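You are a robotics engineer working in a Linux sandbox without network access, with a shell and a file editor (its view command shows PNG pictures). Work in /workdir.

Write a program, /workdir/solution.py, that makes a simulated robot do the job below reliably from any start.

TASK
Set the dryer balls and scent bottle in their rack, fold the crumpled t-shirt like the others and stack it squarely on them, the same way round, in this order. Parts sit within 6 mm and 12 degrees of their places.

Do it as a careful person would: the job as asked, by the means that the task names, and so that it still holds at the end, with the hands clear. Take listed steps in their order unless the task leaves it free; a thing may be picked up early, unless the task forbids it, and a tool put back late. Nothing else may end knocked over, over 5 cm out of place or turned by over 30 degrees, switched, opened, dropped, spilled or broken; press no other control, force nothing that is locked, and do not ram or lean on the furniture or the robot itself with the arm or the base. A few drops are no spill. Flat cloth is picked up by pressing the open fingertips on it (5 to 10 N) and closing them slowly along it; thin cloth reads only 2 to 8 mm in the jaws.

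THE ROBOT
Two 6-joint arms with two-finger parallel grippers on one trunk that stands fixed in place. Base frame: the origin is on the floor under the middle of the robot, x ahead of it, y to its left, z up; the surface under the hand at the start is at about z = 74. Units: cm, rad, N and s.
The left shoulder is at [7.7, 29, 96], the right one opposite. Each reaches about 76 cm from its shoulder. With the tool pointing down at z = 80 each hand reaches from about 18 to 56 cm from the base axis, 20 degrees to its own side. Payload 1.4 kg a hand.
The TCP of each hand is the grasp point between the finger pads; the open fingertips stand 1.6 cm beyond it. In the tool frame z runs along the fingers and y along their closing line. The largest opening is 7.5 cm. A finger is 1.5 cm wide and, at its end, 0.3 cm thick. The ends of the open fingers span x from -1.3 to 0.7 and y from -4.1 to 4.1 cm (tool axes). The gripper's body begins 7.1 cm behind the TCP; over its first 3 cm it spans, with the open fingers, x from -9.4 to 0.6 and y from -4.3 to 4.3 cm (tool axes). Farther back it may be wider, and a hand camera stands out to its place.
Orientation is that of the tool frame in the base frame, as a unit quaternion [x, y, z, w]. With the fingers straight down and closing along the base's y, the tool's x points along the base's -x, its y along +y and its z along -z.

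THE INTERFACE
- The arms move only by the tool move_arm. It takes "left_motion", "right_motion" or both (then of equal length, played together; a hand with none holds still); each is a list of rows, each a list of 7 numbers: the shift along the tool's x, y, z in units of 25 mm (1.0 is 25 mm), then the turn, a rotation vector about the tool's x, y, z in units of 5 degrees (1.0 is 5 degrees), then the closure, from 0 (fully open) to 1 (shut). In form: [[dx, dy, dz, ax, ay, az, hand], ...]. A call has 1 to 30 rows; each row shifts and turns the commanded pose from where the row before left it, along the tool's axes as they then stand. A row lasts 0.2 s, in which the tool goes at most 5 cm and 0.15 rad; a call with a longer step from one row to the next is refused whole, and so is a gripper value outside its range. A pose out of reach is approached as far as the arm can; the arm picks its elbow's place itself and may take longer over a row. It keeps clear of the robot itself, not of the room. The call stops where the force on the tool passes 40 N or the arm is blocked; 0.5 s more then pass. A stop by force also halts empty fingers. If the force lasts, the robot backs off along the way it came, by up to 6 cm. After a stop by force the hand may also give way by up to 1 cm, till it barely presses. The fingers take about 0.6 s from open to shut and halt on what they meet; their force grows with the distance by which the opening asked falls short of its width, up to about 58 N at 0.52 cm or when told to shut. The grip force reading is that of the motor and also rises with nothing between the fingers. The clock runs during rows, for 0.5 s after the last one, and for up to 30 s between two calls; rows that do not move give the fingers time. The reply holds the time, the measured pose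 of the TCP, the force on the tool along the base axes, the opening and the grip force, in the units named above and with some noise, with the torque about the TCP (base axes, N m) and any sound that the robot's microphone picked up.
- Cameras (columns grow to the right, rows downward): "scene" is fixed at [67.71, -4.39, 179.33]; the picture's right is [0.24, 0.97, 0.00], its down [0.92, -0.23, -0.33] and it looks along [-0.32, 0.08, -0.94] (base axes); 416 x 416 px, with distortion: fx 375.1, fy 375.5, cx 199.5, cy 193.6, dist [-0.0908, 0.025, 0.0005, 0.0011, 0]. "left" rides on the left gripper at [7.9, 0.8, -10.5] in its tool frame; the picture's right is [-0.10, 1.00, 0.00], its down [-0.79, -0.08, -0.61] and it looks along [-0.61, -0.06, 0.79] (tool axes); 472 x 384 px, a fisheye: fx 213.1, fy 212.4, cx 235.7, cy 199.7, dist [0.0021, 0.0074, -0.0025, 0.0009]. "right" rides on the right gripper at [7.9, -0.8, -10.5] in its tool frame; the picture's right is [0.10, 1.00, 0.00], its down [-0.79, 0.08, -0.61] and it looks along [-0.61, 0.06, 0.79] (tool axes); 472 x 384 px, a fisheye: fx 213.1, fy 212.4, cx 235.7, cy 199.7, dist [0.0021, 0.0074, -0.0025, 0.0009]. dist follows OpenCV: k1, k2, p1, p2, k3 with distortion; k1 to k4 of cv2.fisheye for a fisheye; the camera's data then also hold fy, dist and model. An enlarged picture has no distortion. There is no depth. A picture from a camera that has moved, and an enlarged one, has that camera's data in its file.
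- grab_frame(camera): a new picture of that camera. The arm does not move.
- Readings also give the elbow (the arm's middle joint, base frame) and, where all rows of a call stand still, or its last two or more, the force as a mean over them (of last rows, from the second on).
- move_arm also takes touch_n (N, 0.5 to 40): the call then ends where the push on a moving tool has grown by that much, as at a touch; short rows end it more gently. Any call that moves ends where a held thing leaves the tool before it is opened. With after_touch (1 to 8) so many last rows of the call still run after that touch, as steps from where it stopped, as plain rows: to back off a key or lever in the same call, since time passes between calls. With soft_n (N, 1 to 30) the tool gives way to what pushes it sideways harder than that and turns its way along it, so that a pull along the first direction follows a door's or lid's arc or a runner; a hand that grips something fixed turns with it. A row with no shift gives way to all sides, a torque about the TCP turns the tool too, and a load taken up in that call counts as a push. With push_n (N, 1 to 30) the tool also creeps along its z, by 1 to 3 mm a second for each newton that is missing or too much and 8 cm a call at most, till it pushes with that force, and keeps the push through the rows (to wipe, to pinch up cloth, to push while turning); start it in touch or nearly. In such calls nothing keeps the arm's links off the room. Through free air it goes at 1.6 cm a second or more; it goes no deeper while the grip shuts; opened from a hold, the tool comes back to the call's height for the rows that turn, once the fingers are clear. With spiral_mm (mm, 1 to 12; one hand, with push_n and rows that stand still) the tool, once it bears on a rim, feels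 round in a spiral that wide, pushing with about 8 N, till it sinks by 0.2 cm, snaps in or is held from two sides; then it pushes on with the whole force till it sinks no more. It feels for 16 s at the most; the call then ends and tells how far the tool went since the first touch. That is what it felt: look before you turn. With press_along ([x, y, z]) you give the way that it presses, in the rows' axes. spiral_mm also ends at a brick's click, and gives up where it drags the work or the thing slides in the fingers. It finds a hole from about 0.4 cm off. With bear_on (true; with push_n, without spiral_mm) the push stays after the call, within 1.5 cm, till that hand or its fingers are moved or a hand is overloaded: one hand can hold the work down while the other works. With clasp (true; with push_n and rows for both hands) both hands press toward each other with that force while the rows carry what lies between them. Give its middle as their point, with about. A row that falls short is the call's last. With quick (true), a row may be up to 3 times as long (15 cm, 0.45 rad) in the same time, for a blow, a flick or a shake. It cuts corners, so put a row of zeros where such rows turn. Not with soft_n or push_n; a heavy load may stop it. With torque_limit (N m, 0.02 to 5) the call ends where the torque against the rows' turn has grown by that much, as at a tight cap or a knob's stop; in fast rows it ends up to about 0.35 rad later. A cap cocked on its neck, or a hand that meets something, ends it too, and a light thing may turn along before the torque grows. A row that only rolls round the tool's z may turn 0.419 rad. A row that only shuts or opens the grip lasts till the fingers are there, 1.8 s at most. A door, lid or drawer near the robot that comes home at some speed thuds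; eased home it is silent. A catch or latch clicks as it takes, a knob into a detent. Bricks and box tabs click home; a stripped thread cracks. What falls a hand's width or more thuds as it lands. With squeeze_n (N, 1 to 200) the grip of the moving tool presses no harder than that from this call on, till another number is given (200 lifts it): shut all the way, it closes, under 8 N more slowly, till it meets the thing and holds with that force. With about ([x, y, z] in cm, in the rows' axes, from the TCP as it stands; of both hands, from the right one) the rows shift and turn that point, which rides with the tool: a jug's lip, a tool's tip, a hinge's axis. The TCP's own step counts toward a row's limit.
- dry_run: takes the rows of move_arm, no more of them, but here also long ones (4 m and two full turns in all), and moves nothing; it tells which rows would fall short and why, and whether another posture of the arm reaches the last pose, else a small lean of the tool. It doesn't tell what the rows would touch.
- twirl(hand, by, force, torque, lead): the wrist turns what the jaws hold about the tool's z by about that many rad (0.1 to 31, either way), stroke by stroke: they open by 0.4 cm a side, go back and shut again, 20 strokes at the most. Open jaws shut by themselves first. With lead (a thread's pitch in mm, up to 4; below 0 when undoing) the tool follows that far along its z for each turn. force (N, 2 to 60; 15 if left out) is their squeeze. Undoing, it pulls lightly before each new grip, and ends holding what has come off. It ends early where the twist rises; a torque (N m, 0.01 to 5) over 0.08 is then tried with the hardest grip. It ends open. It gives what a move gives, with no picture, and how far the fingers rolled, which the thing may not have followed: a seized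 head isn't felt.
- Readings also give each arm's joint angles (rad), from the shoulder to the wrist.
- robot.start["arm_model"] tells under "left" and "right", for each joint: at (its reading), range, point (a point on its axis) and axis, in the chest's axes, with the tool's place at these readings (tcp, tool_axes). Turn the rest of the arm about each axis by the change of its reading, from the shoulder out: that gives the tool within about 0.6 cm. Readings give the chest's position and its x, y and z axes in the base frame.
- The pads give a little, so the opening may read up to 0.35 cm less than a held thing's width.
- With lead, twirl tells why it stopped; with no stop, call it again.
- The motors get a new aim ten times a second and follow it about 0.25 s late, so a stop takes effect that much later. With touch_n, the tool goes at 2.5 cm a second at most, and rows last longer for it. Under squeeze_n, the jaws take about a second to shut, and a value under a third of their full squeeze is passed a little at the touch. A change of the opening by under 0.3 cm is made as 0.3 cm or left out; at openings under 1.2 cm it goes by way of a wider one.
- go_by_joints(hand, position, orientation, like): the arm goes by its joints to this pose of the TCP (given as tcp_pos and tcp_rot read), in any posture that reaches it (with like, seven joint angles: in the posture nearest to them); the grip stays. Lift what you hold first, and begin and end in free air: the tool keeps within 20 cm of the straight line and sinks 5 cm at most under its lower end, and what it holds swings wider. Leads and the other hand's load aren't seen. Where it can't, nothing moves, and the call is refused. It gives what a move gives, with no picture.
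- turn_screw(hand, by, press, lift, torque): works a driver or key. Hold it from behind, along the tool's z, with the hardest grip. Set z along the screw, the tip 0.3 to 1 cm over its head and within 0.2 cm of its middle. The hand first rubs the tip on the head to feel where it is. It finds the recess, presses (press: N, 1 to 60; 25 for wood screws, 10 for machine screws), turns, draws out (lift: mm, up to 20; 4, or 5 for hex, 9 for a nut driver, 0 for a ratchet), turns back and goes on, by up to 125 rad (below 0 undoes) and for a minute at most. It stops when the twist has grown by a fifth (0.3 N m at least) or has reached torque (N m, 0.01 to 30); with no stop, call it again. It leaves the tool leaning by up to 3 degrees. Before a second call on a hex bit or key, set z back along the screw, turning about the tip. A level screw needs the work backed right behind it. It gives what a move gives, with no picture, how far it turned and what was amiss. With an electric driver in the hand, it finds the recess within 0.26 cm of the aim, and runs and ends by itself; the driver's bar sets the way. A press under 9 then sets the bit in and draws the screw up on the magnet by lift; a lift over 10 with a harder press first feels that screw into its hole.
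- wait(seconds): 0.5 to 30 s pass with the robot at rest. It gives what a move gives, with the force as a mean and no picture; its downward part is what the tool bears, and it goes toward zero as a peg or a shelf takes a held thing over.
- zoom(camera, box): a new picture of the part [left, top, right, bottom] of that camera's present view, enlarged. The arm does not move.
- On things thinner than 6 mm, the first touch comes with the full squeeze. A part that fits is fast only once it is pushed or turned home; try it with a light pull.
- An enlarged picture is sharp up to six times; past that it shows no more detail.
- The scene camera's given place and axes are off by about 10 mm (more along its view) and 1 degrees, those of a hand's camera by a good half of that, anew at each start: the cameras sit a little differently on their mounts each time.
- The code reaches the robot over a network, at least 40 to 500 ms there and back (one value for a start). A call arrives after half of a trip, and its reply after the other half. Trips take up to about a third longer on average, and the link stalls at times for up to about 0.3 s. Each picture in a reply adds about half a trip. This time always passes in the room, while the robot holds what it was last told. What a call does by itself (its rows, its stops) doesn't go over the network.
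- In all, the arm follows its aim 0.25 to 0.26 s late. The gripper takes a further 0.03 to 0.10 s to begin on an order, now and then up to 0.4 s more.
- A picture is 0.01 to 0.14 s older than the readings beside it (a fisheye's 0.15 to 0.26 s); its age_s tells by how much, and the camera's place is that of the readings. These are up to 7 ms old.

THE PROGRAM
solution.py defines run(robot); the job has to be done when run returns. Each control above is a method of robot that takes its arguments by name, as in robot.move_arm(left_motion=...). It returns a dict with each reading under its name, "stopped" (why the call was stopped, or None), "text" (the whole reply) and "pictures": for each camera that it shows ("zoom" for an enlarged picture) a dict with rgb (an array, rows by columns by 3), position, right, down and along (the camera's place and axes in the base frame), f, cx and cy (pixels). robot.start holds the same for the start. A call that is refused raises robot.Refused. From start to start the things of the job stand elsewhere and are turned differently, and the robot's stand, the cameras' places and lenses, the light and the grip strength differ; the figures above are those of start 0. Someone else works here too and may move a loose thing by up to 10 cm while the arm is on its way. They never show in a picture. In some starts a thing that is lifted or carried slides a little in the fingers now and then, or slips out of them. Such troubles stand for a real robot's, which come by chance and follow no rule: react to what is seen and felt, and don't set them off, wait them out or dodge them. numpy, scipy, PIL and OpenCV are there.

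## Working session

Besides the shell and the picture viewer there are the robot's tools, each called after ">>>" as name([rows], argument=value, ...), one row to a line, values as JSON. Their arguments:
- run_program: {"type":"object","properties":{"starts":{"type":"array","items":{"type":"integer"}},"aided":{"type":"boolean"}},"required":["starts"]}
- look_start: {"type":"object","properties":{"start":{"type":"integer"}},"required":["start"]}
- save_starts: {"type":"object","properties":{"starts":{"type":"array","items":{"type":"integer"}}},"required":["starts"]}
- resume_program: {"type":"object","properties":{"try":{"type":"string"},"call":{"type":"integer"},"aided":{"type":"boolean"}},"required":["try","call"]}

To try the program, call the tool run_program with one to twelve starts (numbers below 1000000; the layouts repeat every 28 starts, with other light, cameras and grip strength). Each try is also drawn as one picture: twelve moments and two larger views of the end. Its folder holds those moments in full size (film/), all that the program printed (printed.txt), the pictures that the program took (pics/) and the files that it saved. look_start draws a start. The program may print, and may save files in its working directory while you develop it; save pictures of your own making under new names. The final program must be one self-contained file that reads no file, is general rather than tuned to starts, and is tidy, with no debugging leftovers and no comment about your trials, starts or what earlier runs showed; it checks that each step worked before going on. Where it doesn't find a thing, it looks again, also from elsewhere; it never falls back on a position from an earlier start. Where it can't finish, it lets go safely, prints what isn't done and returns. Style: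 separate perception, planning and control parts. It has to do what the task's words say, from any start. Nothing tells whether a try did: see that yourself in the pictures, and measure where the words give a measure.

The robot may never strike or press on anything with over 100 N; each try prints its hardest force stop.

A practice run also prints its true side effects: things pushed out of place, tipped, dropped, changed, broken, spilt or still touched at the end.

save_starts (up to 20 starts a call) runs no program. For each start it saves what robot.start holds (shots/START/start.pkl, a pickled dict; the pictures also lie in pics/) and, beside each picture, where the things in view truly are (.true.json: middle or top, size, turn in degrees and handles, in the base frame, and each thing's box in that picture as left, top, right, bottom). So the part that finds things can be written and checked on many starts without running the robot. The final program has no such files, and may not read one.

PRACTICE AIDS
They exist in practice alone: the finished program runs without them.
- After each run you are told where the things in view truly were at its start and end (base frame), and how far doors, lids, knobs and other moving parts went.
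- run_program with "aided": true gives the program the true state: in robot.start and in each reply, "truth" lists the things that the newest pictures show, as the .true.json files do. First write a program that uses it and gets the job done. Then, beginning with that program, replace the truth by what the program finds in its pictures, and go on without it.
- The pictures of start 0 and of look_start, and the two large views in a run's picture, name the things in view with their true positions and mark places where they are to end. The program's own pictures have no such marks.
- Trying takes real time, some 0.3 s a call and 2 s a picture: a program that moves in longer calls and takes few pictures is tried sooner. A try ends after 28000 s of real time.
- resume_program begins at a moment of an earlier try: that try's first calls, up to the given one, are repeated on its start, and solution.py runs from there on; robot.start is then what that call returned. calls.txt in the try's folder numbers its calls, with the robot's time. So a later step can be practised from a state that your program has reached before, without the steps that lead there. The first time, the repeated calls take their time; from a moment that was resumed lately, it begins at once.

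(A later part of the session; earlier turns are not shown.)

```bash
cd /workdir; cat src/h_fold.py
```

```text
CLOTH_FORCE, CLOTH_THICKNESS = 40.0, (0.1, 1.6)
HEM_WIDTH, SHOULDER_WIDTH, WIDEST_STRIP, FOLDED_LENGTH = 15.8, 16.8, 20.0, 22.3
ROUNDS = 7
HEAP_AREA, HEAP_DIRECTIONS = 450.0, (125.0, 192.0)


class ClothHands:
    """Pinches cloth that the scene camera has shown, carries it and lets it go."""

    def __init__(self, place):
        self.place, self.arms, self.eyes = place, place.arms, place.eyes
        self.offsets, self.held, self.caution = {hand: [] for hand in SIDE}, {}, 0.6

    def offset(self, hand, point):
        """By how much the arm's readings differ from the scene camera's view near a point, as learned at the pinches."""
        known = self.offsets[hand] + [(point + (60.0, 0.0, 0.0), np.zeros(3))]
        weights = [0.7 ** (len(known) - k) / (length((point - spot)[:2]) + 2.0) ** 3 for k, (spot, _) in enumerate(known)]
        return np.average([offset for _, offset in known], axis=0, weights=weights)

    def plan(self, options, waypoints):
        """The score, the pinches and the paths of the best carry that the robot allows."""
        plans = plan_carries(options, waypoints, self.place.obstacles())
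        plans = [plan for plan in plans if len(options) == 1 or min(map(arm_gap, *last(plan).values())) > -2.0]
        for margin, (score, pinches, paths) in itertools.product((self.caution + 0.7, self.caution), plans):
            read = {hand: [shifted(pose, self.offset(hand, pose.pos)) for pose in with_hops(hand, path)] for hand, path in paths.items()}
            if len(pinches) == 1 or self.arms.keep_apart(read, margin):
                if len(pinches) == 2: log('   gap %.1f margin %.1f' % (min(map(arm_gap, *read.values())), margin))  #D
                return score, pinches, paths
        return -math.inf, None, None

    def plan_alone(self, options, waypoints):
        """The pinch of the hand that follows the waypoints better."""
        return max((self.plan({hand: options[hand]}, {hand: waypoints}) for hand in options), key=first)[1]

    def sight(self, hand, shirt, spot):
        """Where a spot of the shirt lies in the arm's readings, told by the shirt's rim in the picture from above."""
        view, guess = self.eyes.hand(hand), self.offset(hand, spot) * (1, 1, 0)
        rim = shirt.rim[length(shirt.rim - spot[:2]) < 18.0]
        seen, turn, match = register(view, at(rim, CLOTH_Z) + guess, shirt.outward(rim), spot + guess,
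                                     np.array([1.3, 1.3, 0.8, 0.06, 0.06, 0.05]), 0.5)
        tip = view.tool.pos + view.tool.rot @ FINGERTIP
        log('   sight', hand, spot[:2], 'guess', guess, 'offset', tip + (seen - tip) @ turn - spot, '%.2f' % match)  #D
        if match < 0.4:
            raise Trouble("the shirt does not lie where it did")
        return tip + (seen - tip) @ turn

    def rehearse(self, shirt, paths, spots):
        """Takes the empty hands to where a carry will end, to learn how their readings differ there, and back."""
        above = {hand: raised(path[0], SAFE_Z - path[0].pos[2]) for hand, path in paths.items()}
        self.arms.travel(above)
        self.arms.move({hand: [raised(path[-1], 3.0)] for hand, path in paths.items()})
        for hand, spot in spots.items():
            with contextlib.suppress(Trouble):
                self.offsets[hand].append((spot, self.sight(hand, shirt, spot) - spot))
        self.arms.move({hand: [pose] for hand, pose in above.items()})

    def miss(self, hand, shirt, pinch):
        """The way along the table from the fingertips, which bear on it, to the spot that they are to pinch."""
        view = self.eyes.hand(hand)
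        tip = view.tool.pos + view.tool.rot @ fingertip(pinch.pose.rot)
        distances = length(shirt.rim - pinch.spot[:2])
        rim = shirt.rim[distances < distances.min() + 5.0]
        seen, _, match = register(view, tip + at(rim - pinch.spot[:2], 0.3), shirt.outward(rim), tip,
                                  np.array([0.9, 0.9, 0.15, 0.04, 0.04, 0.05]), 1.0)
        log('   miss', hand, seen - tip, '%.2f' % match, 'z %.1f' % tip[2])  #D
        return (seen - tip) * (1, 1, 0) * (match > 0.5)

    def tip(self, hand, pinch):
        pose = self.arms.pose(hand)
        return pose.pos + pose.rot @ fingertip(pinch.pose.rot)

    def touch(self, shirt, pinches, aims):
        """Brings the fingertips down on their spots. Mends the aims, which are in the arms' readings, where they miss."""
        arms, hands = self.arms, list(aims)
        for last_try in (False, False, True):
            above = {hand: arms.pose(hand).pos - self.tip(hand, pinches[hand]) + aims[hand] + 2.0 * UP for hand in hands}
            arms.shift({hand: above[hand] - arms.pose(hand).pos for hand in hands})
            arms.settle(above, 0.35, 2, (1, 1, 0))
            arms.press(hands, 2.0)
            for hand in hands[:]:
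                miss = self.miss(hand, shirt, pinches[hand]) if shirt else np.zeros(3)
                tip, spot = self.tip(hand, pinches[hand]), pinches[hand].spot
                self.offsets[hand].append((spot, tip + miss - 0.4 * UP - spot))
                aims[hand] = at(aims[hand] + miss, min(tip[2], aims[hand][2] + 0.5))
                if length(miss) < 0.8 or last_try:
                    hands.remove(hand)
            if not hands:
                return
            self.hover(hands)

    def hover(self, hands):
        self.arms.shift({hand: (4.3 + self.arms.lag(hand)) * UP for hand in hands})

    def pinch(self, shirt, pinches, opening=3.5):
        """Takes hold of the cloth. The shirt's silhouette, if there is one, guides the hands."""
        arms = self.arms
        if not pinches:
            raise Trouble("the hands cannot reach the shirt")
        arms.park([hand for hand in SIDE if hand not in pinches])
        arms.plan_opening(pinches, opening)
        log('  pinch', {h: (p.spot[:2], int(p.yaw), p.tilt, round(float(p.score), 1)) for h, p in pinches.items()})  #D
        arms.travel({hand: shifted(pinch.pose, self.offset(hand, pinch.spot) + 4.0 * UP) for hand, pinch in pinches.items()})
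        aims = {hand: self.sight(hand, shirt, pinch.spot) if shirt else pinch.spot for hand, pinch in pinches.items()}
        self.held = dict(pinches)
        for wider, dip in ((0.5, 0.0), (1.2, 0.07), (None, None)):
            self.touch(shirt, self.held, aims)
            arms.shut(aims, CLOTH_FORCE)
            log('   shut', [arms.opening(h) for h in aims])  #D
            aims = {hand: aim for hand, aim in aims.items() if not self.holds(hand)}
            if not aims or not wider:
                break
            self.hover(aims)
            arms.plan_opening(aims, opening + wider)
            for hand in aims:
                inward = at(-0.6 * unit(pinches[hand].outward), 0.0)
                aims[hand] = aims[hand] + inward
                self.held[hand] = self.held[hand]._replace(spot=self.held[hand].spot + inward)
            arms.move({hand: [Pose(arms.aim[hand].pos + 0.1 * UP, turn_about(at(dip * unit(pinches[hand].outward + 90), 0.0)) @ arms.aim[hand].rot)]
                       for hand in aims})
        self.check()

    def holds(self, hand):
        return CLOTH_THICKNESS[0] <= self.arms.opening(hand) <= CLOTH_THICKNESS[1]

    def check(self):
        for hand in self.held:
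            if not self.holds(hand):
                raise Trouble(f"the {hand} hand holds no cloth")

    def carry(self, waypoints, step=3.0, settle=False):
        paths = {}
        for hand, pinch in self.held.items():
            ahead = [Waypoint(point + self.offset(hand, point), turn, lean) for point, turn, lean in waypoints[hand]]
            paths[hand] = follow(hand, pinch, ahead, np.zeros((0, 4)), NEEDED_EASINGS)[0]
            if paths[hand] is None:
                raise Trouble(f"the {hand} arm cannot carry the shirt there")
        self.arms.move(paths, step)
        if settle:
            self.arms.settle({hand: path[-1].pos for hand, path in paths.items()}, 0.45, 1, (1, 1, 0))
        log('   carried', {h: (self.arms.pose(h).pos - p[-1].pos, self.arms.opening(h)) for h, p in paths.items()})  #D
        self.check()

    def release(self, onward=(0.0, 0.0), opening=2.7):
        """Lets go and rises; moving onward meanwhile lays the pinched edge down."""
        hands, self.held = list(self.held), {}
        if hands:
            self.arms.set_opening(hands, opening)
            self.arms.shift({hand: at(onward, 5.0) for hand in hands})

    def put_down(self):
        """Ends a carry that went wrong: brings cloth that hangs high back to where it was taken, and lets go."""
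        if self.arms.unsure == set(SIDE):
            self.caution = min(self.caution + 0.4, 1.8)
        try:
            if any(self.arms.aim[hand].pos[2] > 84.0 for hand in self.held):
                self.arms.move({hand: [shifted(pinch.pose, self.offset(hand, pinch.spot) + 4.5 * UP)] for hand, pinch in self.held.items()})
        except Trouble as trouble:
            print(f"Putting the shirt down: {trouble}.")
        try:
            self.release()
        except Trouble as trouble:
            print(f"Letting the shirt go: {trouble}.")


class Folding:
    """Spreads the shirt, folds it and stacks it on the pile."""

    def __init__(self, place, racking):
        self.place, self.racking, self.arms, self.eyes, self.hands = place, racking, place.arms, place.eyes, ClothHands(place)
        self.site = self.frame = None
        self.chance, self.leeway, self.mishaps = np.random.default_rng(0), 0.0, 0

    def run(self):
        """Gives what is left undone. A fold that does not come out neat is shaken out and made again."""
        place = self.place
        place.find_pile()
        self.site = Site(place.table, place.rack, place.pile, self.eyes.scene())
        for count in range(ROUNDS):
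            try:
                self.spread(count == 0)
                self.racking.mend()
                self.fold_sides()
                self.attempt("Folding the shirt in half", self.fold_in_half)
                self.square_up(*self.attempt("Stacking the shirt", self.stack))
                return []
            except Spoiled as reason:
                print(f"Folding the shirt anew: {reason}.")
                self.leeway += 0.1
        return ["the shirt is not folded and stacked"]

    def recover(self, name, trouble):
        print(f"{name}: {trouble}.")
        self.mishaps += 1
        self.hands.put_down()

    def attempt(self, name, step, *arguments):
        self.mishaps = 0
        for _ in range(3):
            try:
                return step(*arguments)
            except Trouble as trouble:
                self.recover(name, trouble)
        raise Spoiled(name.lower() + " did not work")

    def options(self, hand, spot, outward, slack):
        """The pinches at a spot on the table. After mishaps, chance has a say in which is best."""
        options = pinch_options(hand, at(spot, TABLE_Z), outward, slack, self.place.obstacles())
        return [option._replace(score=option.score + self.chance.normal(0.0, 0.08 * min(self.mishaps, 3))) for option in options]

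    def edge_options(self, hand, shirt, near, inside, slack):
        """The pinches that take the shirt's rim near a place, so far inside it."""
        rim = shirt.nearest(near + self.chance.normal(0.0, 0.6 * min(self.mishaps, 3), 2))
        spot = rim - inside * shirt.outward(rim)
        return self.options(hand, spot, angle_of(shirt.outward(rim)), slack) if spot[0] > self.place.table.near + 1.2 else []

    # Spreading

    def spread(self, heaped):
        """Lays the shirt out flat and face down, with the collar toward the robot."""
        lays, self.mishaps = [], 0
        for count in range(20):
            mark('spread', self)  #D
            try:
                shirt = self.place.look_at_shirt()
                collar, body = find_neck(shirt)
                if collar and not shirt.face_up:
                    self.frame = body_frame(shirt, collar)
                    if lies_flat(shirt, self.frame, 0.9 + 0.04 * count) and self.site.suits(self.frame):
                        return
                self.lay_anew(shirt, collar, body, lays, heaped and count < 3)
                self.mishaps = 0
            except Trouble as trouble:
                self.recover("Spreading the shirt", trouble)
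        raise Spoiled("it could not be spread out")

    def lay_anew(self, shirt, collar, body, lays, heaped):
        """Lays the shirt down by the best hold that it offers, and notes which; no hold is tried on and on."""
        if collar and not shirt.face_up and lays[-4:] != ["shoulders"] * 4:
            lays.append("shoulders")
            if self.lay_by_shoulders(shirt, collar):
                return
            lays.pop()
        if heaped and shirt.area < HEAP_AREA:
            return self.open_heap(shirt)
        body = collar or body
        face_down, face_up = body_holds(shirt, body) if body else ([], [])
        if self.shake_out_by_any(shirt, face_down, lays):
            return
        neck_at_right = body and not shirt.face_up and abs(wrap(body.heading - 95.0)) < 35.0
        if (neck_at_right and "reversal" not in lays[-2:]) or len(lays) % 9 == 8:
            lays.append("reversal")
            if self.reverse(shirt):
                return
        if not self.shake_out_by_any(shirt, face_up + corner_holds(shirt, self.chance), lays):
            self.fetch(shirt)

    def shake_out_by_any(self, shirt, holds, lays):
        for hold in holds:
            if hold.name == "corners" or lays[-4:].count(hold.name) < 2:
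                lays.append(hold.name)
                if self.shake_out(shirt, hold):
                    return True
                lays.pop()
        return False

    def open_heap(self, shirt):
        """Shakes a heap out by its corners on the near side. If the hands cannot take both, draws the left one out first."""
        corners = shirt.corners()
        hold = Hold("heap", corners[[(corners @ unit(direction)).argmax() for direction in HEAP_DIRECTIONS]], LAY_AWAY)
        if not self.shake_out(shirt, hold) and not any(self.tug(shirt, hold.spots[0], 8.0 * unit(way)) for way in (100, 130, 70)):
            raise Trouble("the hands cannot reach the heap")

    def fetch(self, shirt):
        """Drags a shirt that two hands cannot take toward the middle of the free table."""
        way = self.site.middle - shirt.centre + self.chance.normal(0.0, 3.0, 2)
        corners = sorted(shirt.corners(), key=lambda corner: -corner @ way)
        if not any(self.tug(shirt, corner, way * (1.0 + 6.0 / length(way))) for corner in corners):
            raise Trouble("the hands cannot reach the shirt")

    def tug(self, shirt, corner, way):
        """Draws a corner along the table. Gives whether an arm can do so."""
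        log('  tug', way)  #D
        return self.lead(shirt, corner, [Waypoint(at(corner + share * way, TABLE_Z + 2.0), 0.0, None) for share in (0.1, 0.5, 1.0)])

    def reverse(self, shirt):
        """Brings the shirt's right end over to the left, where both hands reach it. Gives whether an arm can do so."""
        log('  reversal')  #D
        end = self.site.for_lay[LAY_AWAY][0].world((-19.0, 17.0))
        return any(self.lead(shirt, corner, reversal_waypoints(corner, end)) for corner in sorted(shirt.corners(), key=last)[:3])

    def lead(self, shirt, corner, waypoints):
        """Leads a corner through the waypoints with either hand. Gives whether an arm can do so."""
        pinches = self.hands.plan_alone({hand: self.edge_options(hand, shirt, corner, 0.9, 50) for hand in SIDE}, waypoints)
        if pinches:
            self.hands.pinch(shirt, pinches, 3.0)
            self.hands.carry({hand: waypoints for hand in pinches})
            self.hands.release(unit(angle_of(waypoints[-1].point - waypoints[-2].point)), 3.0)
        return bool(pinches)

    def plan_lay(self, options, goals, lay, width=None):
        """The pinches and the goal of the first lay that the arms can make."""
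        if all(options.values()):
            start, apart = bar_frame({hand: options[hand][0].spot for hand in SIDE})
            for goal in goals * int(abs(wrap(start.heading)) < 115):
                stations = hoist_stations(start, goal, lay) + lay_stations(goal, lay)
                widths = [apart] * len(HOIST) + [max(apart, width or apart)] * len(lay)
                waypoints = {hand: [bar_waypoints([station], wide, start.heading)[hand][0] for station, wide in zip(stations, widths)]
                             for hand in SIDE}
                pinches = self.hands.plan(options, waypoints)[1]
                if pinches:
                    return pinches, goal
        return None, None

    def shake_out(self, shirt, hold):
        """Lifts the shirt by a hold, draws the hands apart and lays it down away from the robot. Gives whether the arms can do so."""
        if not 10.0 < length(hold.spots[0] - hold.spots[1]) < 42.0:
            return False
        hands, widest = self.hands, SHAKE_WIDTH if hold.lay == LAY_AWAY else 2 * BODY_HALF + 1.0
        options = {hand: self.edge_options(hand, shirt, spot, 0.9, 50) for hand, spot in zip(SIDE, hold.spots)}
        pinches, goal = self.plan_lay(options, self.site.for_lay[hold.lay][:3], hold.lay, widest)
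        if pinches is None:
            return False
        log('  hold', hold.name, 'long' if hold.lay != LAY_AWAY else 'short')  #D
        hands.pinch(shirt, pinches, 3.0)
        start, width = bar_frame({hand: pinch.spot for hand, pinch in pinches.items()})
        hoist = hoist_stations(start, goal, hold.lay)
        hands.carry(bar_waypoints(hoist, width, start.heading), 4.0)
        while width < widest:
            before, step = self.span(), min(7.0, widest - width)
            hands.carry(bar_waypoints(hoist[-1:], width + step, start.heading))
            if self.span() - before < step - 2.2:
                width = self.span() - 1.0
                log('   taut at', width)  #D
                break
            width += step
        hands.carry(bar_waypoints(lay_stations(goal, hold.lay), width, start.heading), 4.0)
        hands.release(opening=3.0)
        return True

    def span(self):
        return length(self.arms.pose("left").pos - self.arms.pose("right").pos)

    def lay_by_shoulders(self, shirt, collar):
        """Lays the shirt down by its shoulders, which leaves it face down. Gives whether the arms can do so."""
        for reach in SHOULDER_REACHES:
            log('  shoulder lay', reach)  #D
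            spots = shoulder_spots(shirt, collar, reach)
            options = {hand: self.edge_options(hand, shirt, spot, 0.5, 30) for hand, spot in zip(SIDE, spots)}
            if length(spots[0] - spots[1]) > 20.0 and self.lay_toward(shirt, options, shoulder_lay(reach)):
                return True
        return False

    def lay_toward(self, shirt, options, lay):
        """Lifts the shirt and lays it down toward the robot, so that it trails flat behind the hands."""
        hands = self.hands
        pinches, goal = self.plan_lay(options, self.site.for_folding, lay)
        if pinches is None:
            return False
        hands.pinch(shirt, pinches)
        start, width = bar_frame({hand: pinch.spot for hand, pinch in pinches.items()})
        hands.carry(bar_waypoints(hoist_stations(start, goal, lay), width + 0.5, start.heading), 4.0)
        hands.carry(bar_waypoints(lay_stations(goal, lay), width + 0.5, start.heading))
        hands.release(-3.0 * unit(goal.heading), 3.0)
        return True

    # Folding

    def look(self):
        shirt = self.place.look_at_shirt()
        self.frame = follow_neck(shirt, self.frame)
        log('strip', self.frame.origin, *np.array([shirt.sides(self.frame, a) for a in (5, 11, 17, 23, 29, 35, 41)]).T, ts())  #D
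        ahead = self.frame.local(shirt.rim)[:, 0]
        if abs(ahead.min()) > 3.5 or abs(ahead.max() - SHIRT_LENGTH - 1.5) > 4.0:
            raise Spoiled("it does not lie stretched out")
        return shirt

    def fold_flap(self, shirt, grip, flat, width, stations, lift, drop):
        """Turns the cloth at the place grip over, so that the shirt gets this width at the stations along its axis.

        The hand goes toward the mirror image of flat, which is where that place would lie on a smooth shirt.
        It stops short, and goes on by what the scene camera shows of the crease. Gives whether a hand can do so."""
        frame, hands, side = self.frame, self.hands, np.sign(grip[1])
        other = np.mean([abs(shirt.sides(frame, ahead)[int(side < 0)]) for ahead in stations])
        crease = side * (width / 2 + np.clip(width / 2 + 0.7 - other, -0.7, 0.7) * (other < width / 2 + 3.0))
        held = np.array([flat[0], 2 * crease - flat[1] + 1.2 * side])
        waypoints = flap_waypoints(frame.world(grip), frame.world(held), lift, drop)
        height = waypoints[-1].point[2]
        options = {hand: self.options(hand, frame.world(grip), frame.heading + 90 * side, 30) for hand in SIDE}
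        pinches = hands.plan_alone(options, waypoints + [Waypoint(at(frame.world(held - (0.0, 3.0 * side)), height), 0.0, None)])
        if pinches is None:
            return False
        hands.pinch(shirt, pinches)
        for _ in range(4):
            hands.carry({hand: waypoints for hand in pinches}, 2.0, settle=True)
            view = self.eyes.zoom(frame.world((np.mean(stations), crease)), 16.0)
            points = find_crease(view, frame, stations, side)
            log('   crease %.1f' % crease, 'held', held, points[:, 0].astype(int), points[:, 1])  #D
            pull = crease_pull(points, held, crease) if len(points) else np.array([0.0, 2 * crease - flat[1] - held[1]])
            if abs(pull[0]) < 1.2 and pull[1] * side > -0.6:
                break
            held = np.clip(held + pull, (flat[0] - 3.5, -7.0), (flat[0] + 2.5, 7.0))
            waypoints = [Waypoint(at(frame.world(held), height), 0.0, None)]
        hands.release(-1.0 * side * frame.axes[1])
        return True

    def fold_hem_corner(self, side):
        shirt = self.look()
        for ahead in shirt.end(self.frame, side * 12.0) - np.array([6.0, 7.5, 9.5, 11.5]):
            grip = (ahead, shirt.sides(self.frame, ahead)[int(side > 0)] - side)
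            if self.fold_flap(shirt, grip, grip, HEM_WIDTH, ahead + np.arange(-3.0, 3.1, 1.5), 4.5, 1.2):
                return
        raise Trouble("the hands cannot reach the hem")

    def fold_sleeve(self, side):
        shirt = self.look()
        rim = self.frame.local(shirt.rim)
        grip = rim[side * rim[:, 1] > (side * rim[:, 1]).max() - 1.0].mean(axis=0) - (0.0, 0.6 * side)
        if not self.fold_flap(shirt, grip, stretched_sleeve(grip), SHOULDER_WIDTH, np.arange(6.0, 21.0, 2.0), 7.0, 1.5):
            raise Trouble("the hands cannot reach the sleeve")

    def tidy_strip(self):
        """Folds in what still sticks out at the sides. Gives the strip."""
        for last_look in (False, False, False, True):
            shirt = self.look()
            self.frame = body_frame(shirt, self.frame)
            rim = self.frame.local(shirt.rim)
            log('   width %.1f %.1f' % (rim[:, 1].min(), rim[:, 1].max()))  #D
            if np.ptp(rim[:, 1]) < WIDEST_STRIP + self.leeway:
                return shirt
            side = np.sign(rim[np.abs(rim[:, 1]).argmax(), 1])
            tip = rim[side * rim[:, 1] > (side * rim[:, 1]).max() - 0.5]
            tip = tip[len(tip) // 2] - (0.0, 0.6 * side)
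            stations = np.clip(tip[0], 8.0, SHIRT_LENGTH - 4.0) + np.arange(-3.0, 3.1, 1.5)
            if last_look or not self.fold_flap(shirt, tip, tip, SHOULDER_WIDTH, stations, 4.5, 1.5):
                raise Spoiled("it is too wide")

    def fold_sides(self):
        mark('sides', self)  #D
        for step, side in itertools.product((self.fold_hem_corner, self.fold_sleeve), (1, -1)):
            self.attempt("Folding a side in", step, side)

    def fold_in_half(self):
        """Lifts the neck, which draws the hem nearer, and lays it just beyond the hem."""
        mark('half', self)  #D
        hands, shirt, frame = self.hands, self.tidy_strip(), self.frame
        strip = np.mean([shirt.end(frame, across) for across in (-6.0, 0.0, 6.0)])
        for wider in (0.0, 0.6, 1.2):
            grips = neck_grips(shirt, frame, wider)
            options = {hand: self.options(hand, frame.world(grips[hand]), frame.heading + 180 - 10 * side, 20) for hand, side in SIDE.items()}
            waypoints = neck_waypoints(frame, grips, NECK_LIFT + half_fold_stations(strip - 12.0))
            _, pinches, paths = hands.plan(options, waypoints)
            log('   half', frame.origin, '%.1f strip %.1f' % (frame.heading, strip), np.array(list(grips.values())).ravel())  #D
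            if pinches:
                hands.rehearse(shirt, paths, {hand: at(waypoints[hand][-1].point, TABLE_Z) for hand in SIDE})
                break
        hands.pinch(shirt, pinches)
        hands.carry(neck_waypoints(frame, grips, NECK_LIFT))
        middle = frame.world((22.0, 0.0))
        lying = find_shirt(self.eyes.zoom(middle, 24.0), middle, 26.0, self.place.pile)
        if lying is None:
            raise Trouble("the hem is not seen")
        hem = np.mean([lying.end(frame, across) for across in (-6.0, 0.0, 6.0)])
        aside = np.mean([lying.sides(frame, hem - back) for back in (3.0, 5.0, 7.0)])
        log('   hem %.1f aside %.1f' % (hem, aside), ts())  #D
        frame = Frame(frame.world((0.0, np.clip(aside, -2.0, 2.0) + NECK_SLIDE)), frame.heading)
        beyond = np.clip(2 * FOLDED_LENGTH - strip - 3.0, 0.0, 2.5)
        hands.carry(neck_waypoints(frame, grips, half_fold_stations(hem + beyond)), settle=True)
        hands.release(2.0 * unit(frame.heading), 2.3)
        self.frame = Frame(frame.world((hem - 9.0, 0.0)), frame.heading)

    # Stacking

    def stack(self):
        mark('stack', self)  #D
        place, hands = self.place, self.hands
        shirt = place.look_at_shirt()
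        package, size = find_package(shirt, self.frame.heading)
        faults = [fault for fault, excess in package_faults(shirt, package, size).items() if excess > self.leeway]
        log('package', package.origin, '%.1f' % package.heading, 'size', size, 'fill %.2f' % (shirt.area / size.prod()), ts())  #D
        if faults:
            raise Spoiled(", ".join(faults))
        if not place.look_at_pile(17.0):
            place.find_pile()
        bare = place.overlook_pile()
        rim = package.local(shirt.rim)
        grip = rim[(rim @ (1.0, 1.0)).argmin()] + (1.5, 1.5)
        log('   grip', grip)  #D
        waypoints = {"right": square_drag(package, grip, place.pile)}
        options = self.options("right", package.world(grip), package.heading + angle_of(grip), 10)
        hands.pinch(shirt, hands.plan({"right": options}, waypoints)[1], 4.5)
        hands.offsets["right"].append((at(place.pile.origin, TABLE_Z), np.zeros(3)))
        hands.carry(waypoints, settle=True)
        self.arms.shift({"right": -1.0 * UP})
        hands.release(opening=3.7)
        mark('stacked', self)  #D
        return bare, size, package.local(shirt.print_centre)

    def square_up(self, bare, size, duck):
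        """Draws the shirt on the pile into its place if it lies beside it; failing that, takes it off again.

        bare is a view of the pile without it; size and the place of the print are those that it had on the table."""
        for last_look in (False, False, True):
            shift, fault = stack_fault(bare, self.place.overlook_pile(), self.place.pile, size, duck)
            log('over', shift, '%.1f' % fault, te())  #D
            if fault < self.leeway:
                return
            if last_look or not 1.0 < length(shift) < 7.0:
                break
            way = -shift / length(shift)
            grip = shift + way / np.abs(way / (size / 2 - 1.8)).max()
            with contextlib.suppress(Spoiled):
                self.attempt("Squaring the shirt", self.draw_on_pile, grip, [at(self.place.pile.world(grip - shift + 0.5 * way), PILE_Z + 2.5)])
        corner = np.clip(shift, -4.0, 4.0) + (size / 2 - 3.0) * (-1, 1)
        aside, middle = self.place.pile.world(corner + (0.0, 14.0)), self.site.middle + (0.0, 10.0)
        self.attempt("Taking the shirt off the pile", self.draw_on_pile, corner, [at(aside, PILE_Z + 7.0), at(middle, PILE_Z), at(middle, CLOTH_Z + 2.0)])
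        raise Spoiled("it did not lie square on the pile")

    def draw_on_pile(self, grip, points):
        """Pinches the shirt on the pile at a place of the pile's frame, and draws it through the points."""
        pile, hands = self.place.pile, self.hands
        spot = at(pile.world(grip), PILE_Z + 1.0)
        options = pinch_options("right", spot, pile.heading + angle_of(grip), 50, np.zeros((0, 4)), 0.0)
        waypoints = {"right": [Waypoint(point, 0.0, None) for point in [spot + 1.5 * UP] + points]}
        hands.pinch(None, hands.plan({"right": options}, waypoints)[1])
        hands.carry(waypoints, settle=True)
        hands.release(opening=3.5)
```

```bash
cd /workdir; cat src/e_plan_cloth.py src/f_control.py
```

```text
PINCH_TILTS = (0, 12, -12, 24, -24, 31, -31, 38, -38, 41)
PLANNED_EASINGS = easings(range(-20, 101, 4), (0, 12, 24), (0.0,))
NEEDED_EASINGS = easings(range(-20, 101, 4), (0, 12, 24, 36), (0.0, 1.5, -1.5, 3.0, -3.0, 5.0, -5.0))
DIP = 5.0
HANG_Z = 116.0
HOIST = ((84.0, 0.1, 0.03), (94.0, 0.45, 0.15), (104.0, 0.8, 0.3), (113.0, 1.0, 0.45), (HANG_Z, 1.0, 0.6), (HANG_Z, 1.0, 1.0))
LAY_AWAY = ((-35.0, 110.5, 0), (-20.0, 88.5, 0), (-8.0, 79.7, 0), (0.0, 77.8, 0))
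LAY_FAR_AWAY = ((-43.0, 119.0, 0), (-30.0, 106.5, 0), (-15.0, 91.0, 0), (-5.0, 81.0, 0), (0.0, 77.8, 0))
LAY_TOWARD = ((43.5, 112.0, 0), (34.5, 100.0, 0), (24.0, 90.0, 20), (11.5, 80.0, 25), (3.0, 75.5, 25))
NECK_LIFT = [(2.3, 79.0, 0.0), (0.5, 86.0, 0.3), (-0.5, 93.0, 0.3)]
SHAKE_WIDTH, SHOULDER_GRIP, NECK_GRIP = 35.0, 13.8, 7.2
SHOULDER_REACHES = (10.0, 8.5, 7.0)
CORNER_PULL, NECK_SLIDE = np.array([0.3, 0.1]), 0.7
TRAIL, LAST_LEG, EDGE_TURN = 9.0, 20.0, 8.0

Pinch = namedtuple("Pinch", "score spot pose yaw tilt outward")
Waypoint = namedtuple("Waypoint", "point turn lean")
Hold = namedtuple("Hold", "name spots lay")


def fingertip(rot):
    """The point between the fingertips (tool axes) that meets the table first."""
    return FINGERTIP - (np.clip(5 * rot[2, 0], -1.0, 1.0), 0.0, 0.0)


def pinch_options(hand, spot, outward, slack, obstacles, dip=DIP):
    """The ways for a hand to pinch cloth at a spot, closing along the direction outward, give or take slack.

    The outer finger dips, so that it gets under the cloth's edge."""
    out, options = at(unit(bearing(hand, spot)), 0.0), []
    for side, turn, tilt in itertools.product((-90, 90), range(-slack, slack + 1, 10), PINCH_TILTS):
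        yaw = outward + side + turn
        rot = attitude(yaw, tilt * unit(yaw) - dip * unit(outward + turn))
        pose = Pose(spot - rot @ fingertip(rot), rot)
        if all(reachable(hand, shifted(pose, shift)) for shift in (0.7 * out - 2 * UP, 4 * UP - out, 4 * UP)):
            room = min(clearance(pose, 4.0, obstacles), 1.0)
            ease = 0.00035 * tilt ** 2 + 0.1 * max(0, tilt - 38) + 0.0006 * turn ** 2 + 0.001 * abs(wrap(yaw - bearing(hand, spot)))
            options += [Pinch(room - ease, spot, pose, yaw, tilt, outward + turn)] * int(room > -1.0)
    return options


def follow(hand, pinch, waypoints, obstacles, ways=PLANNED_EASINGS):
    """The poses that lead the pinched cloth through the waypoints, or None, and the mean strain of their easing.

    A waypoint without a lean keeps the tilt of the pinch; a lean that cannot be had is lessened."""
    found = []
    for point, turn, lean in waypoints:
        yaw = pinch.yaw + turn
        lean = pinch.tilt * unit(yaw) if lean is None else lean
        leans = [lean] + [0.5 * lean, 0.0 * lean] * bool(lean.any())
        poses = ((strain + 15.0 * k, pose) for k, lean in enumerate(leans)
                 for strain, pose in eased(hand, point, yaw, lean, fingertip(pinch.pose.rot), ways))
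        found.append(next(((strain, pose) for strain, pose in poses
                           if reachable(hand, pose, 0.05) and clearance(pose, 0.0, obstacles) > 0.5), None))
        if found[-1] is None:
            return None, math.inf
    return list(map(last, found)), np.mean(list(map(first, found)))


def carries(hand, options, waypoints, obstacles):
    """Scores, pinches and paths for the best of a hand's pinches with which it can follow its waypoints."""
    found = []
    for pinch in sorted(options, key=first, reverse=True)[:70]:
        poses, strain = follow(hand, pinch, waypoints, obstacles - (0.0, 0.0, 0.0, 1.0))
        if poses:
            found.append((pinch.score - 0.01 * strain, pinch, [pinch.pose] + poses))
    return found


def with_hops(hand, path):
    """A path that begins with each hand rising in its turn, as one does to pinch anew."""
    return [raised(path[0], 5.0 * (hand == rising)) for rising in SIDE] + path


def plan_carries(options, waypoints, obstacles, count=6):
    """The best choices of a pinch for each hand, as scores, pinches and paths. Two arms had better keep apart."""
    hands = list(options)
    found = [carries(hand, options[hand], waypoints[hand], obstacles) for hand in hands] if all(options.values()) else [[]]
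    if not all(found):
        return []
    scores = sum(np.ix_(*(list(map(first, choices)) for choices in found)))
    if len(hands) == 2:
        a, b = (np.array([[np.column_stack(arm_balls(hand, pose, HAND_CORNERS)) for pose in with_hops(hand, path)] for _, _, path in choices])
                for hand, choices in zip(hands, found))
        gaps = np.array([(length(one[:, :, None, :3] - b[:, :, None, :, :3]) - one[:, :, None, 3] - b[:, :, None, :, 3])
                         .min(axis=(1, 2, 3)) for one in a])
        scores = scores + 0.3 * np.minimum(gaps, 4.5) + 0.05 * np.minimum(gaps, 8.0)
    best = zip(*np.unravel_index(np.argsort(-scores, axis=None)[:3 * count:3], scores.shape))
    return [(scores[index], *({hand: choices[k][part] for hand, choices, k in zip(hands, found, index)} for part in (1, 2)))
            for index in best]


def bar_frame(spots):
    """The frame between two pinched spots, with the left hand's on its left, and their distance."""
    way = (spots["left"] - spots["right"])[:2]
    return Frame((spots["left"] + spots["right"]) / 2, angle_of(way) - 90), length(way)


def bar_waypoints(stations, width, heading):
    """Both hands' waypoints for stations of frame, height and lean, from pinches made with the bar at this heading.

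    On a short bar the hands lean apart."""
    splay = np.interp(width, (24.0, 32.0), (20.0, 0.0))
    return {hand: [Waypoint(at(frame.world((0.0, side * width / 2)), z), wrap(frame.heading - heading), (lean, -side * splay) @ frame.axes)
                   for frame, z, lean in stations] for hand, side in SIDE.items()}


def hoist_stations(start, goal, lay):
    """Stations that lift the bar from its start to where a lay into the goal frame begins."""
    way, turn = goal.world((lay[0][0], 0.0)) - start.origin, wrap(goal.heading - start.heading)
    return [(Frame(start.origin + moved * way, start.heading + turned * turn), z, 0) for z, turned, moved in HOIST]


def lay_stations(goal, lay):
    return [(Frame(goal.world((ahead, 0.0)), goal.heading), z, lean) for ahead, z, lean in lay]


def shoulder_lay(reach):
    """The lay that puts the collar in its place when the hands hold the shoulders so far from its tips."""
    return LAY_TOWARD[:1] + tuple((ahead + 0.45 * reach - 2.65, z, lean) for ahead, z, lean in LAY_TOWARD[1:])


def shoulder_spots(shirt, collar, reach):
    """The places on the shoulders that lie so far from the tips of the collar, the left hand's first."""
    spots = []
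    for side in SIDE.values():
        tip = collar.world((0.0, 5.2 * side))
        misses = 3.0 * np.abs(length(shirt.rim - tip) - reach) + length(shirt.rim - tip - reach * unit(collar.heading + 58 * side))
        spots.append(shirt.rim[misses.argmin()])
    return spots


def body_holds(shirt, body):
    """The holds of a roughly open shirt that leave it face down, and those that leave it face up, the most promising first.

    A lay away from the robot turns the shirt over if it lies ahead of the hands."""
    def spots(*places):
        return [shirt.nearest(body.world(place)) for place in places]

    def ends_face_up(hold):
        bar, _ = bar_frame(dict(zip(SIDE, hold.spots)))
        return shirt.face_up != (bar.local(shirt.centre)[0] > 0)

    hems, hips, yokes = ([Hold(name, spots((left, 18.0 * side), (right, -18.0 * side)), LAY_FAR_AWAY) for left, right in aheads for side in (1, -1)]
                         for name, aheads in (("hem", [(45, 45)]), ("hips", [(45, 34), (34, 45), (36, 36), (45, 28), (28, 38)]), ("yoke", [(2, 2)])))
    sides = [Hold("side", spots((14.0, 26.0 * side), (45.0, 18.0 * side))[::order], LAY_AWAY) for order in (1, -1) for side in (1, -1)]
    return list(itertools.filterfalse(ends_face_up, hems + sides + hips)), list(filter(ends_face_up, yokes + sides))


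def corner_holds(shirt, chance):
    """Holds at any two corners, rather neighbours and rather near ones."""
    corners = sorted(shirt.corners(), key=lambda corner: angle_of(corner - shirt.centre))
    pairs = [(skip + chance.uniform(0.0, 1.2) + 0.035 * (corner + corners[k - skip])[0], corner, corners[k - skip])
             for skip in (1, 2) for k, corner in enumerate(corners) if skip < len(corners)]
    return [Hold("corners", sorted(pair, key=last, reverse=True), lay)
            for _, *pair in sorted(pairs, key=first) for lay in (LAY_FAR_AWAY, LAY_AWAY)]


def reversal_waypoints(corner, end):
    """A way that lifts the shirt by a corner and lays it down from right to left, so that this corner lies at the place end."""
    places = ((corner, 80.0), (corner, 95.0), (end - (0.0, 38.0), 114.0), (end - (0.0, 18.0), 93.0), (end, 77.0))
    return [Waypoint(at(place, z), 0.0, None) for place, z in places]


def stretched_sleeve(grip):
    """Where a place on a sleeve's upper edge (in the shirt's frame) lies when the sleeve is spread out."""
    side = np.sign(grip[1])
    way = (grip[0], side * grip[1] - 5.2)
    return ((0.0, 5.2) + min(length(way), 21.0) * unit(max(angle_of(way), 57.0))) * (1, side)


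def flap_waypoints(start, end, lift, drop):
    """An arc that turns a flap over and ends by drop above the cloth."""
    lift = min(lift, 0.42 * length(end - start))
    return [Waypoint(at(start + (end - start) * (1 - math.cos(math.pi * share)) / 2,
                        TABLE_Z + 0.6 + lift * math.sin(math.pi * share) + drop * share), 0.0, None)
            for share in (0.2, 0.4, 0.6, 0.8, 1.0)]


def crease_pull(points, held, crease):
    """How to move the held edge of a flap so that its crease, now through the points, comes to lie at this distance from the axis."""
    middle = points.mean(axis=0)
    ahead, across = (points - middle).T
    slope = ahead @ across / (ahead @ ahead + 40.0)
    now = middle[1] + slope * (held[0] - middle[0])
    return np.clip(1.7 * np.array([slope * (held[1] - now), crease - now]), (-2.5, -3.5), (2.5, 3.5))


def neck_grips(strip, frame, wider):
    """Where each hand takes the neck end of the strip (in its frame): beside the collar, short of the rounded corner."""
    backward, grips = Frame(frame.origin, frame.heading + 180), {}
    for hand, side in SIDE.items():
        across = side * (np.clip(side * strip.sides(frame, 4.5)[int(side > 0)] - 1.7, 5.6, NECK_GRIP) + wider)
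        grips[hand] = (0.5 - strip.end(backward, -across), across)
    return grips


def neck_waypoints(frame, grips, stations):
    """Both hands' waypoints at the neck, for stations of distance along the shirt, height and share of the wrist's turn."""
    return {hand: [Waypoint(at(frame.world((ahead, grips[hand][1] - 0.1 * side)), z), 10.0 * side * share, None)
                   for ahead, z, share in stations] for hand, side in SIDE.items()}


def half_fold_stations(end):
    """The arc that carries the raised neck over the fold, down to so far along the shirt."""
    arc = [(end - 20.5 + 20.0 * math.sin(angle), 75.5 + 18.0 * math.cos(angle), 0.3 + 0.55 * math.sin(angle))
           for angle in np.radians([10, 30, 55, 75])]
    return arc + [(end, 76.0, 1.0)]


def drag_waypoints(package, grip, pile, direction):
    """A way that draws a folded shirt by a grip at its corner onto the pile. Its last leg comes from this direction of the pile's frame.

    The hand turns as the shirt trails behind it."""
    goal = grip + CORNER_PULL
    x, y = goal + LAST_LEG * unit(direction)
    points = [at(package.world(grip), TABLE_Z + 2.0)]
    x0, y0 = pile.local(points[0])
    way = [(np.interp(across, (y + 4.0, max(y0, 30.0)), (x + 1.0, x0)), across, z)
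           for across, z in ((24.0, 77.5), (16.0, 83.0), (y + 4.0, 86.5)) if across < y0 - 3.0]
    way += [(x, y, 87.0), (*(goal + 0.45 * LAST_LEG * unit(direction)), 84.0), (*goal, 80.0)]
    points += [at(pile.world(point[:2]), point[2]) for point in way]
    start = trail = package.heading + angle_of(grip)
    waypoints = [Waypoint(points[0], 0.0, np.zeros(2))]
        count = int(length(b - a) / 9.0) + 1
        for share in np.arange(1, count + 1) / count:
            for _ in range(10):
                trail += math.degrees(math.sin(math.radians(angle_of(b - a) - trail)) * length((b - a)[:2]) / (10 * count * TRAIL))
            waypoints.append(Waypoint(a + share * (b - a), trail - start, np.zeros(2)))
    return waypoints


def square_drag(package, grip, pile):
    """The way onto the pile at whose end the shirt lies square with it, though the pile's edge turns it a little."""
    ways = [drag_waypoints(package, grip, pile, direction) for direction in range(12, 50)]
    log('   direction', 12 + np.argmin([abs(wrap(package.heading + way[-1].turn + EDGE_TURN - pile.heading)) for way in ways]))  #D
    return min(ways, key=lambda way: abs(wrap(package.heading + way[-1].turn + EDGE_TURN - pile.heading)))


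class Site:
    """Chooses where on the table the shirt is laid: clear of the rack and the pile, in reach and in view."""

    def __init__(self, table, rack, pile, camera):
        self.table, self.rack, self.pile, self.camera = table, rack, pile, camera
        self.for_folding = self._best((20, 42), self._folding_margins)
        self.for_lay = {LAY_AWAY: self._best((46, 75), self._shaking_margins), LAY_FAR_AWAY: self._best((55, 78), self._drawing_margins)}
        self.middle = self.for_lay[LAY_AWAY][0].world((-14.0, 0.0))

    def suits(self, frame):
        """Whether a flat shirt can be folded where it lies."""
        grid = [(*f.origin, f.heading) for f in (frame, self.for_folding[0])]
        here, best = self._scores(np.array(grid), self._folding_margins)
        log('   suits %.1f %.1f' % (here, best))  #D
        return here > min(best, 0.0) - 3.5 and frame.origin[0] > self.table.near + 0.3

    @staticmethod
    def _scores(grid, margins):
        """The softened least margin of each frame in a grid of x, y and heading."""
        c, s = (wave(np.radians(grid[:, 2:])) for wave in (np.cos, np.sin))

        def world(points):
            x, y = np.reshape(points, (-1, 2)).T
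            return grid[:, None, :2] + np.stack([c * x - s * y, s * x + c * y], axis=-1)

        terms = np.array([term.min(axis=1) for term in margins(world)])
        return -1.5 * np.log(np.exp(-np.maximum(terms, -40) / 1.5).sum(axis=0)) - 0.015 * np.abs(wrap(grid[:, 2] - 5))

    def _best(self, x_range, margins):
        grid = np.moveaxis(np.mgrid[x_range[0]:x_range[1]:1.5, -48:20:1.5, -30:61:5], 0, -1).reshape(-1, 3)
        frames = []
        for index in np.argsort(-self._scores(grid, margins))[:600]:
            if len(frames) < 5 and all(length((grid[index] - (*f.origin, f.heading)) * (1, 1, 0.3)) > 3.0 for f in frames):
                if not frames: log('   site', grid[index], self._scores(grid[index:index + 1], margins))  #D
                frames.append(Frame(grid[index, :2], grid[index, 2]))
        return frames

    def _room(self, points):
        return np.minimum(self.rack.distance(points, RACK_SIZE), self.pile.distance(points, PILE_SIZE)) - 1.0

    def _in_view(self, points):
        pixels = self.camera.pixels(at(points, TABLE_Z))
        return 0.3 * np.minimum(pixels, self.camera.lit.shape[::-1] - pixels).min(axis=-1) + 3.0

    def _shaking_margins(self, world):
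        """For the frame in which a lay away from the robot ends."""
        cover = np.array([(x, y) for x in (-28, -19, -10, 0) for y in (-1, -0.5, 0, 0.5, 1)]) * (1, 21)
        cover[:5, 1] *= 0.55
        yield self._room(world(cover))
        yield self._in_view(world(cover))
        yield world([(-29, -8), (-29, 8)])[..., 0] - max(self.table.near + 1.0, 24.0)
        yield self.table.far - world(cover[-5:])[..., 0]
        for hand, side in SIDE.items():
            yield 67.5 - stretch(hand, world((0.0, side * SHAKE_WIDTH / 2)))
            yield world((LAY_AWAY[0][0], side * SHAKE_WIDTH / 2))[..., 0] - 25.0

    def _drawing_margins(self, world):
        """For the frame in which a lay ends that draws the shirt out lengthwise by its hem."""
        cover = SHIRT_COVER - (SHIRT_LENGTH, 0.0)
        yield self._room(world(cover)) + 1.0
        yield self._in_view(world(cover[::2]))
        yield 0.7 * (world(cover)[..., 0] - self.table.near - 1.0)
        yield self.table.far - world(cover)[..., 0]
        for hand, side in SIDE.items():
            yield 2.0 * (69.0 - stretch(hand, world((0.0, side * BODY_HALF))))
            start = world((LAY_FAR_AWAY[0][0], side * BODY_HALF))
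            yield np.minimum(start[..., 0] - 24.0, 68.0 - stretch(hand, start))

    def _folding_margins(self, world):
        """For the frame of the flat shirt."""
        yield self._room(world(SHIRT_COVER))
        yield self._in_view(world(SHIRT_COVER[::2]))
        yield world([(2.0, -NECK_GRIP), (2.0, NECK_GRIP)])[..., 0] - 26.0
        yield 2.0 * (world(SHOULDER_LINE)[..., 0] - self.table.near - 2.0)
        yield self.table.far - world(SHIRT_COVER[::2])[..., 0]
        for side in (1, -1):
            flap = world([(38.0, 15.0 * side), (38.0, 0.0)])
            yield np.max([((65.5, 69.5) - stretch(hand, flap)).min(axis=1, keepdims=True) for hand in SIDE], axis=0)
        for hand, side in SIDE.items():
            yield 73.0 - stretch(hand, world((LAY_TOWARD[0][0], side * SHOULDER_GRIP)))
            yield 66.0 - stretch(hand, world([(31.0, side * NECK_GRIP), (2.0, side * NECK_GRIP)]))
# ----------------------------------------------------------------------------------------------
# Control
# ----------------------------------------------------------------------------------------------

FULL_OPENING = 7.5


class Arms:
    """Moves the hands. The rows of move_arm are relative, so it keeps track of the commanded poses."""

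    def __init__(self, robot):
        self.robot, self.reading = robot, robot.start
        self.aim = {hand: self.pose(hand) for hand in SIDE}
        self.closure = {hand: 0.0 for hand in SIDE}
        self.unsure = set(SIDE)

    def pose(self, hand):
        return Pose(np.array(self.reading[hand + "_tcp_pos"]), Rotation.from_quat(self.reading[hand + "_tcp_rot"]).as_matrix())

    def opening(self, hand):
        return self.reading[hand + "_opening"]

    def load(self, hand):
        """The upward push on the hand, in N."""
        return self.reading[hand + "_ft_force"][2]

    def lag(self, hand):
        """How far the hand stays above its commanded height."""
        return self.pose(hand).pos[2] - self.aim[hand].pos[2]

    def _motions(self, rows):
        return {hand + "_motion": [[*map(float, row), self.closure[hand]] for row in rows[hand]] for hand in rows}

    def keep_apart(self, paths, margin):
        """Whether the robot lets the two hands follow these paths together, even if each strays by margin toward the other."""
        steps = [dict(self.aim)]
        for leg in passage(self.aim, {hand: path[0] for hand, path in paths.items()}):
            steps += [{**steps[-1], **dict(zip(leg, row))} for row in list(zip(*leg.values()))[2:-1]]
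        steps += [dict(zip(SIDE, drawn_together(left, right, margin))) for left, right in zip(paths["left"], paths["right"])]
        reply = self.robot.dry_run(**self._motions({hand: rows_between([step[hand] for step in steps])[:30] for hand in SIDE}))
        if "other arm" in reply["text"]: log('   dry', '%.1f' % min(map(arm_gap, *paths.values())), reply["text"][:100])  #D
        return "other arm" not in reply["text"]

    def _send(self, rows, **options):
        self.reading = self.robot.move_arm(**self._motions(rows), **options)
        if self.reading["stopped"]:
            log('   !! STOP', self.reading["stopped"], {h: self.pose(h).pos for h in rows})  #D
            self.aim.update({hand: self.pose(hand) for hand in rows})
            self.unsure.update(rows)

    def _short_row(self):
        """The number of the row that fell short of its pose in the last call, or None."""
        notes = [value for name, value in self.reading.items() if "out of reach" in name]
        if notes: log('   !! SHORT', {k: v for k, v in self.reading.items() if "out of reach" in k}, {h: self.pose(h).pos for h in SIDE})  #D
        return min((int(number) for note in notes for number in re.findall(r"\d+", note)[:1]), default=None)

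    def _off_stand(self, hand, pose):
        return shifted(pose, (np.clip(finger_overlap(pose, FULL_OPENING * (1 - self.closure[hand])), 0.0, 1.5), 0.0, 0.0))

    def move(self, paths, step=4.5):
        """Leads the hands along their paths, in step with each other. A stiff joint may block an arm; it then starts anew."""
        tracks, hitches = weave(self.aim, paths, step), 0
        while min(map(len, tracks.values())) > 1:
            parts = {hand: [self.aim[hand]] + [self._off_stand(hand, pose) for pose in track[1:31]] for hand, track in tracks.items()}
            self._send({hand: rows_between(part) for hand, part in parts.items()})
            stop = self.reading["stopped"]
            if stop and ("blocked" not in stop or hitches == 2):
                raise Trouble("the arm was " + stop.split(";")[0])
            if stop:
                if all(length(self.aim[hand].pos - paths[hand][-1].pos) < 1.5 for hand in paths):
                    return
                row, hitches = int(re.findall(r"\d+", stop)[0]), hitches + 1
                tracks = weave(self.aim, {hand: track[row:] for hand, track in tracks.items()}, step)
                continue
            short = self._short_row()
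            self.aim.update({hand: part[min(short or 30, len(part) - 1)] for hand, part in parts.items()})
            if short:
                self.unsure.update(parts)
                raise Trouble("the arm fell short of a pose")
            tracks = {hand: track[30:] for hand, track in tracks.items()}

    def shift(self, shifts, step=3.0):
        self.move({hand: [shifted(self.aim[hand], shift)] for hand, shift in shifts.items()}, step)

    def travel(self, goals, height=SAFE_Z):
        for paths in passage(self.aim, goals, height):
            self.move(paths)

    def settle(self, places, tolerance=0.3, tries=3, axes=(1, 1, 1)):
        """Moves the command on till the soft arms have truly brought their TCPs to the places."""
        for _ in range(tries):
            errors = {hand: (place - self.pose(hand).pos) * axes for hand, place in places.items()}
            errors = {hand: error for hand, error in errors.items() if length(error) > tolerance}
            if errors:
                self.shift({hand: error * min(1.0, 4.0 / length(error)) for hand, error in errors.items()})

    def press(self, hands, height):
        """Lowers the hands, which have just come down to about this height over the table, till they bear on it.

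        A far arm is softer, so it takes longer steps, and its hand would slide outward."""
        stretches = {hand: stretch(hand, self.aim[hand].pos) for hand in hands}
        self.shift({hand: at(np.interp(far, (45.0, 66.0), (0.0, -0.8)) * unit(bearing(hand, self.aim[hand].pos)),
                             np.interp(far, (36.0, 48.0), (0.35, -0.3)) - height) for hand, far in stretches.items()}, 0.6)
        full = {hand: np.interp(far, (40.0, 54.0), (0.7, 1.1)) for hand, far in stretches.items()}
        steps = dict(full)
        for n in range(6):
            before = {hand: self.pose(hand).pos[2] for hand in steps}
            self.shift({hand: -step * UP for hand, step in steps.items()}, 1.2)
            sunk = {hand: before[hand] - self.pose(hand).pos[2] for hand in steps}
            lacks = {hand: max(1.55 * full[hand] - self.lag(hand), 0.5 * (sunk[hand] > 0.45 * steps[hand])) for hand in steps}
            steps = {hand: np.clip(lack, 0.35, full[hand]) for hand, lack in lacks.items() if lack > 0.15}
            if not steps:
                break
        log('   press', n, {h: 'lag %.1f F %.0f' % (self.lag(h), self.load(h)) for h in hands})  #D

    def plan_opening(self, hands, opening):
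        """Has the fingers go to this opening with the next move."""
        self.closure.update({hand: round(1 - opening / FULL_OPENING, 3) for hand in hands})

    def set_opening(self, hands, opening, **options):
        self.plan_opening(hands, opening)
        self._send({hand: np.zeros((1, 6)) for hand in hands}, **options)

    def shut(self, hands, force):
        self.set_opening(hands, 0.0, squeeze_n=force)

    def let_go_gently(self):
        """Lowers whatever a hand holds till it touches something, and opens."""
        for hand in SIDE:
            if self.closure[hand] == 1:
                for _ in range(4):
                    track = [raised(self.aim[hand], -1.2 * row) for row in range(11)]
                    self.aim[hand] = track[-1]
                    self._send({hand: rows_between(track)}, touch_n=15.0)
                    if self.reading["stopped"] or self._short_row():
                        break
                self.set_opening([hand], self.opening(hand) + 2.0)

    def park(self, hands=tuple(SIDE)):
        """Takes the hands out of the way and out of the scene camera's view: together, or else one after the other."""
        for group in (hands, *([hand] for hand in hands)):
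            away = {hand: park_pose(hand) for hand in group if length(self.aim[hand].pos - park_pose(hand).pos) > 0.5}
            try:
                if away:
                    self.travel(away)
            except Trouble as trouble:
                print(f"Clearing the table: {trouble}.")
        low = {hand: (SAFE_Z + 5.0 - self.aim[hand].pos[2]) * UP for hand in self.unsure & set(hands) if self.aim[hand].pos[2] < SAFE_Z + 4.0}
        if low:
            with contextlib.suppress(Trouble):
                self.shift(low)
        for hand in self.unsure & set(hands):
            pose = park_pose(hand)
            try:
                self.reading = self.robot.go_by_joints(hand=hand, position=pose.pos.tolist(),
                                                       orientation=Rotation.from_matrix(pose.rot).as_quat().tolist(),
                                                       like=list(self.reading[hand + "_joint angles"]))
            except self.robot.Refused as refusal:
                print(f"Clearing the table: {refusal}.")
            else:
                self.aim[hand] = pose
                self.unsure.discard(hand)
```

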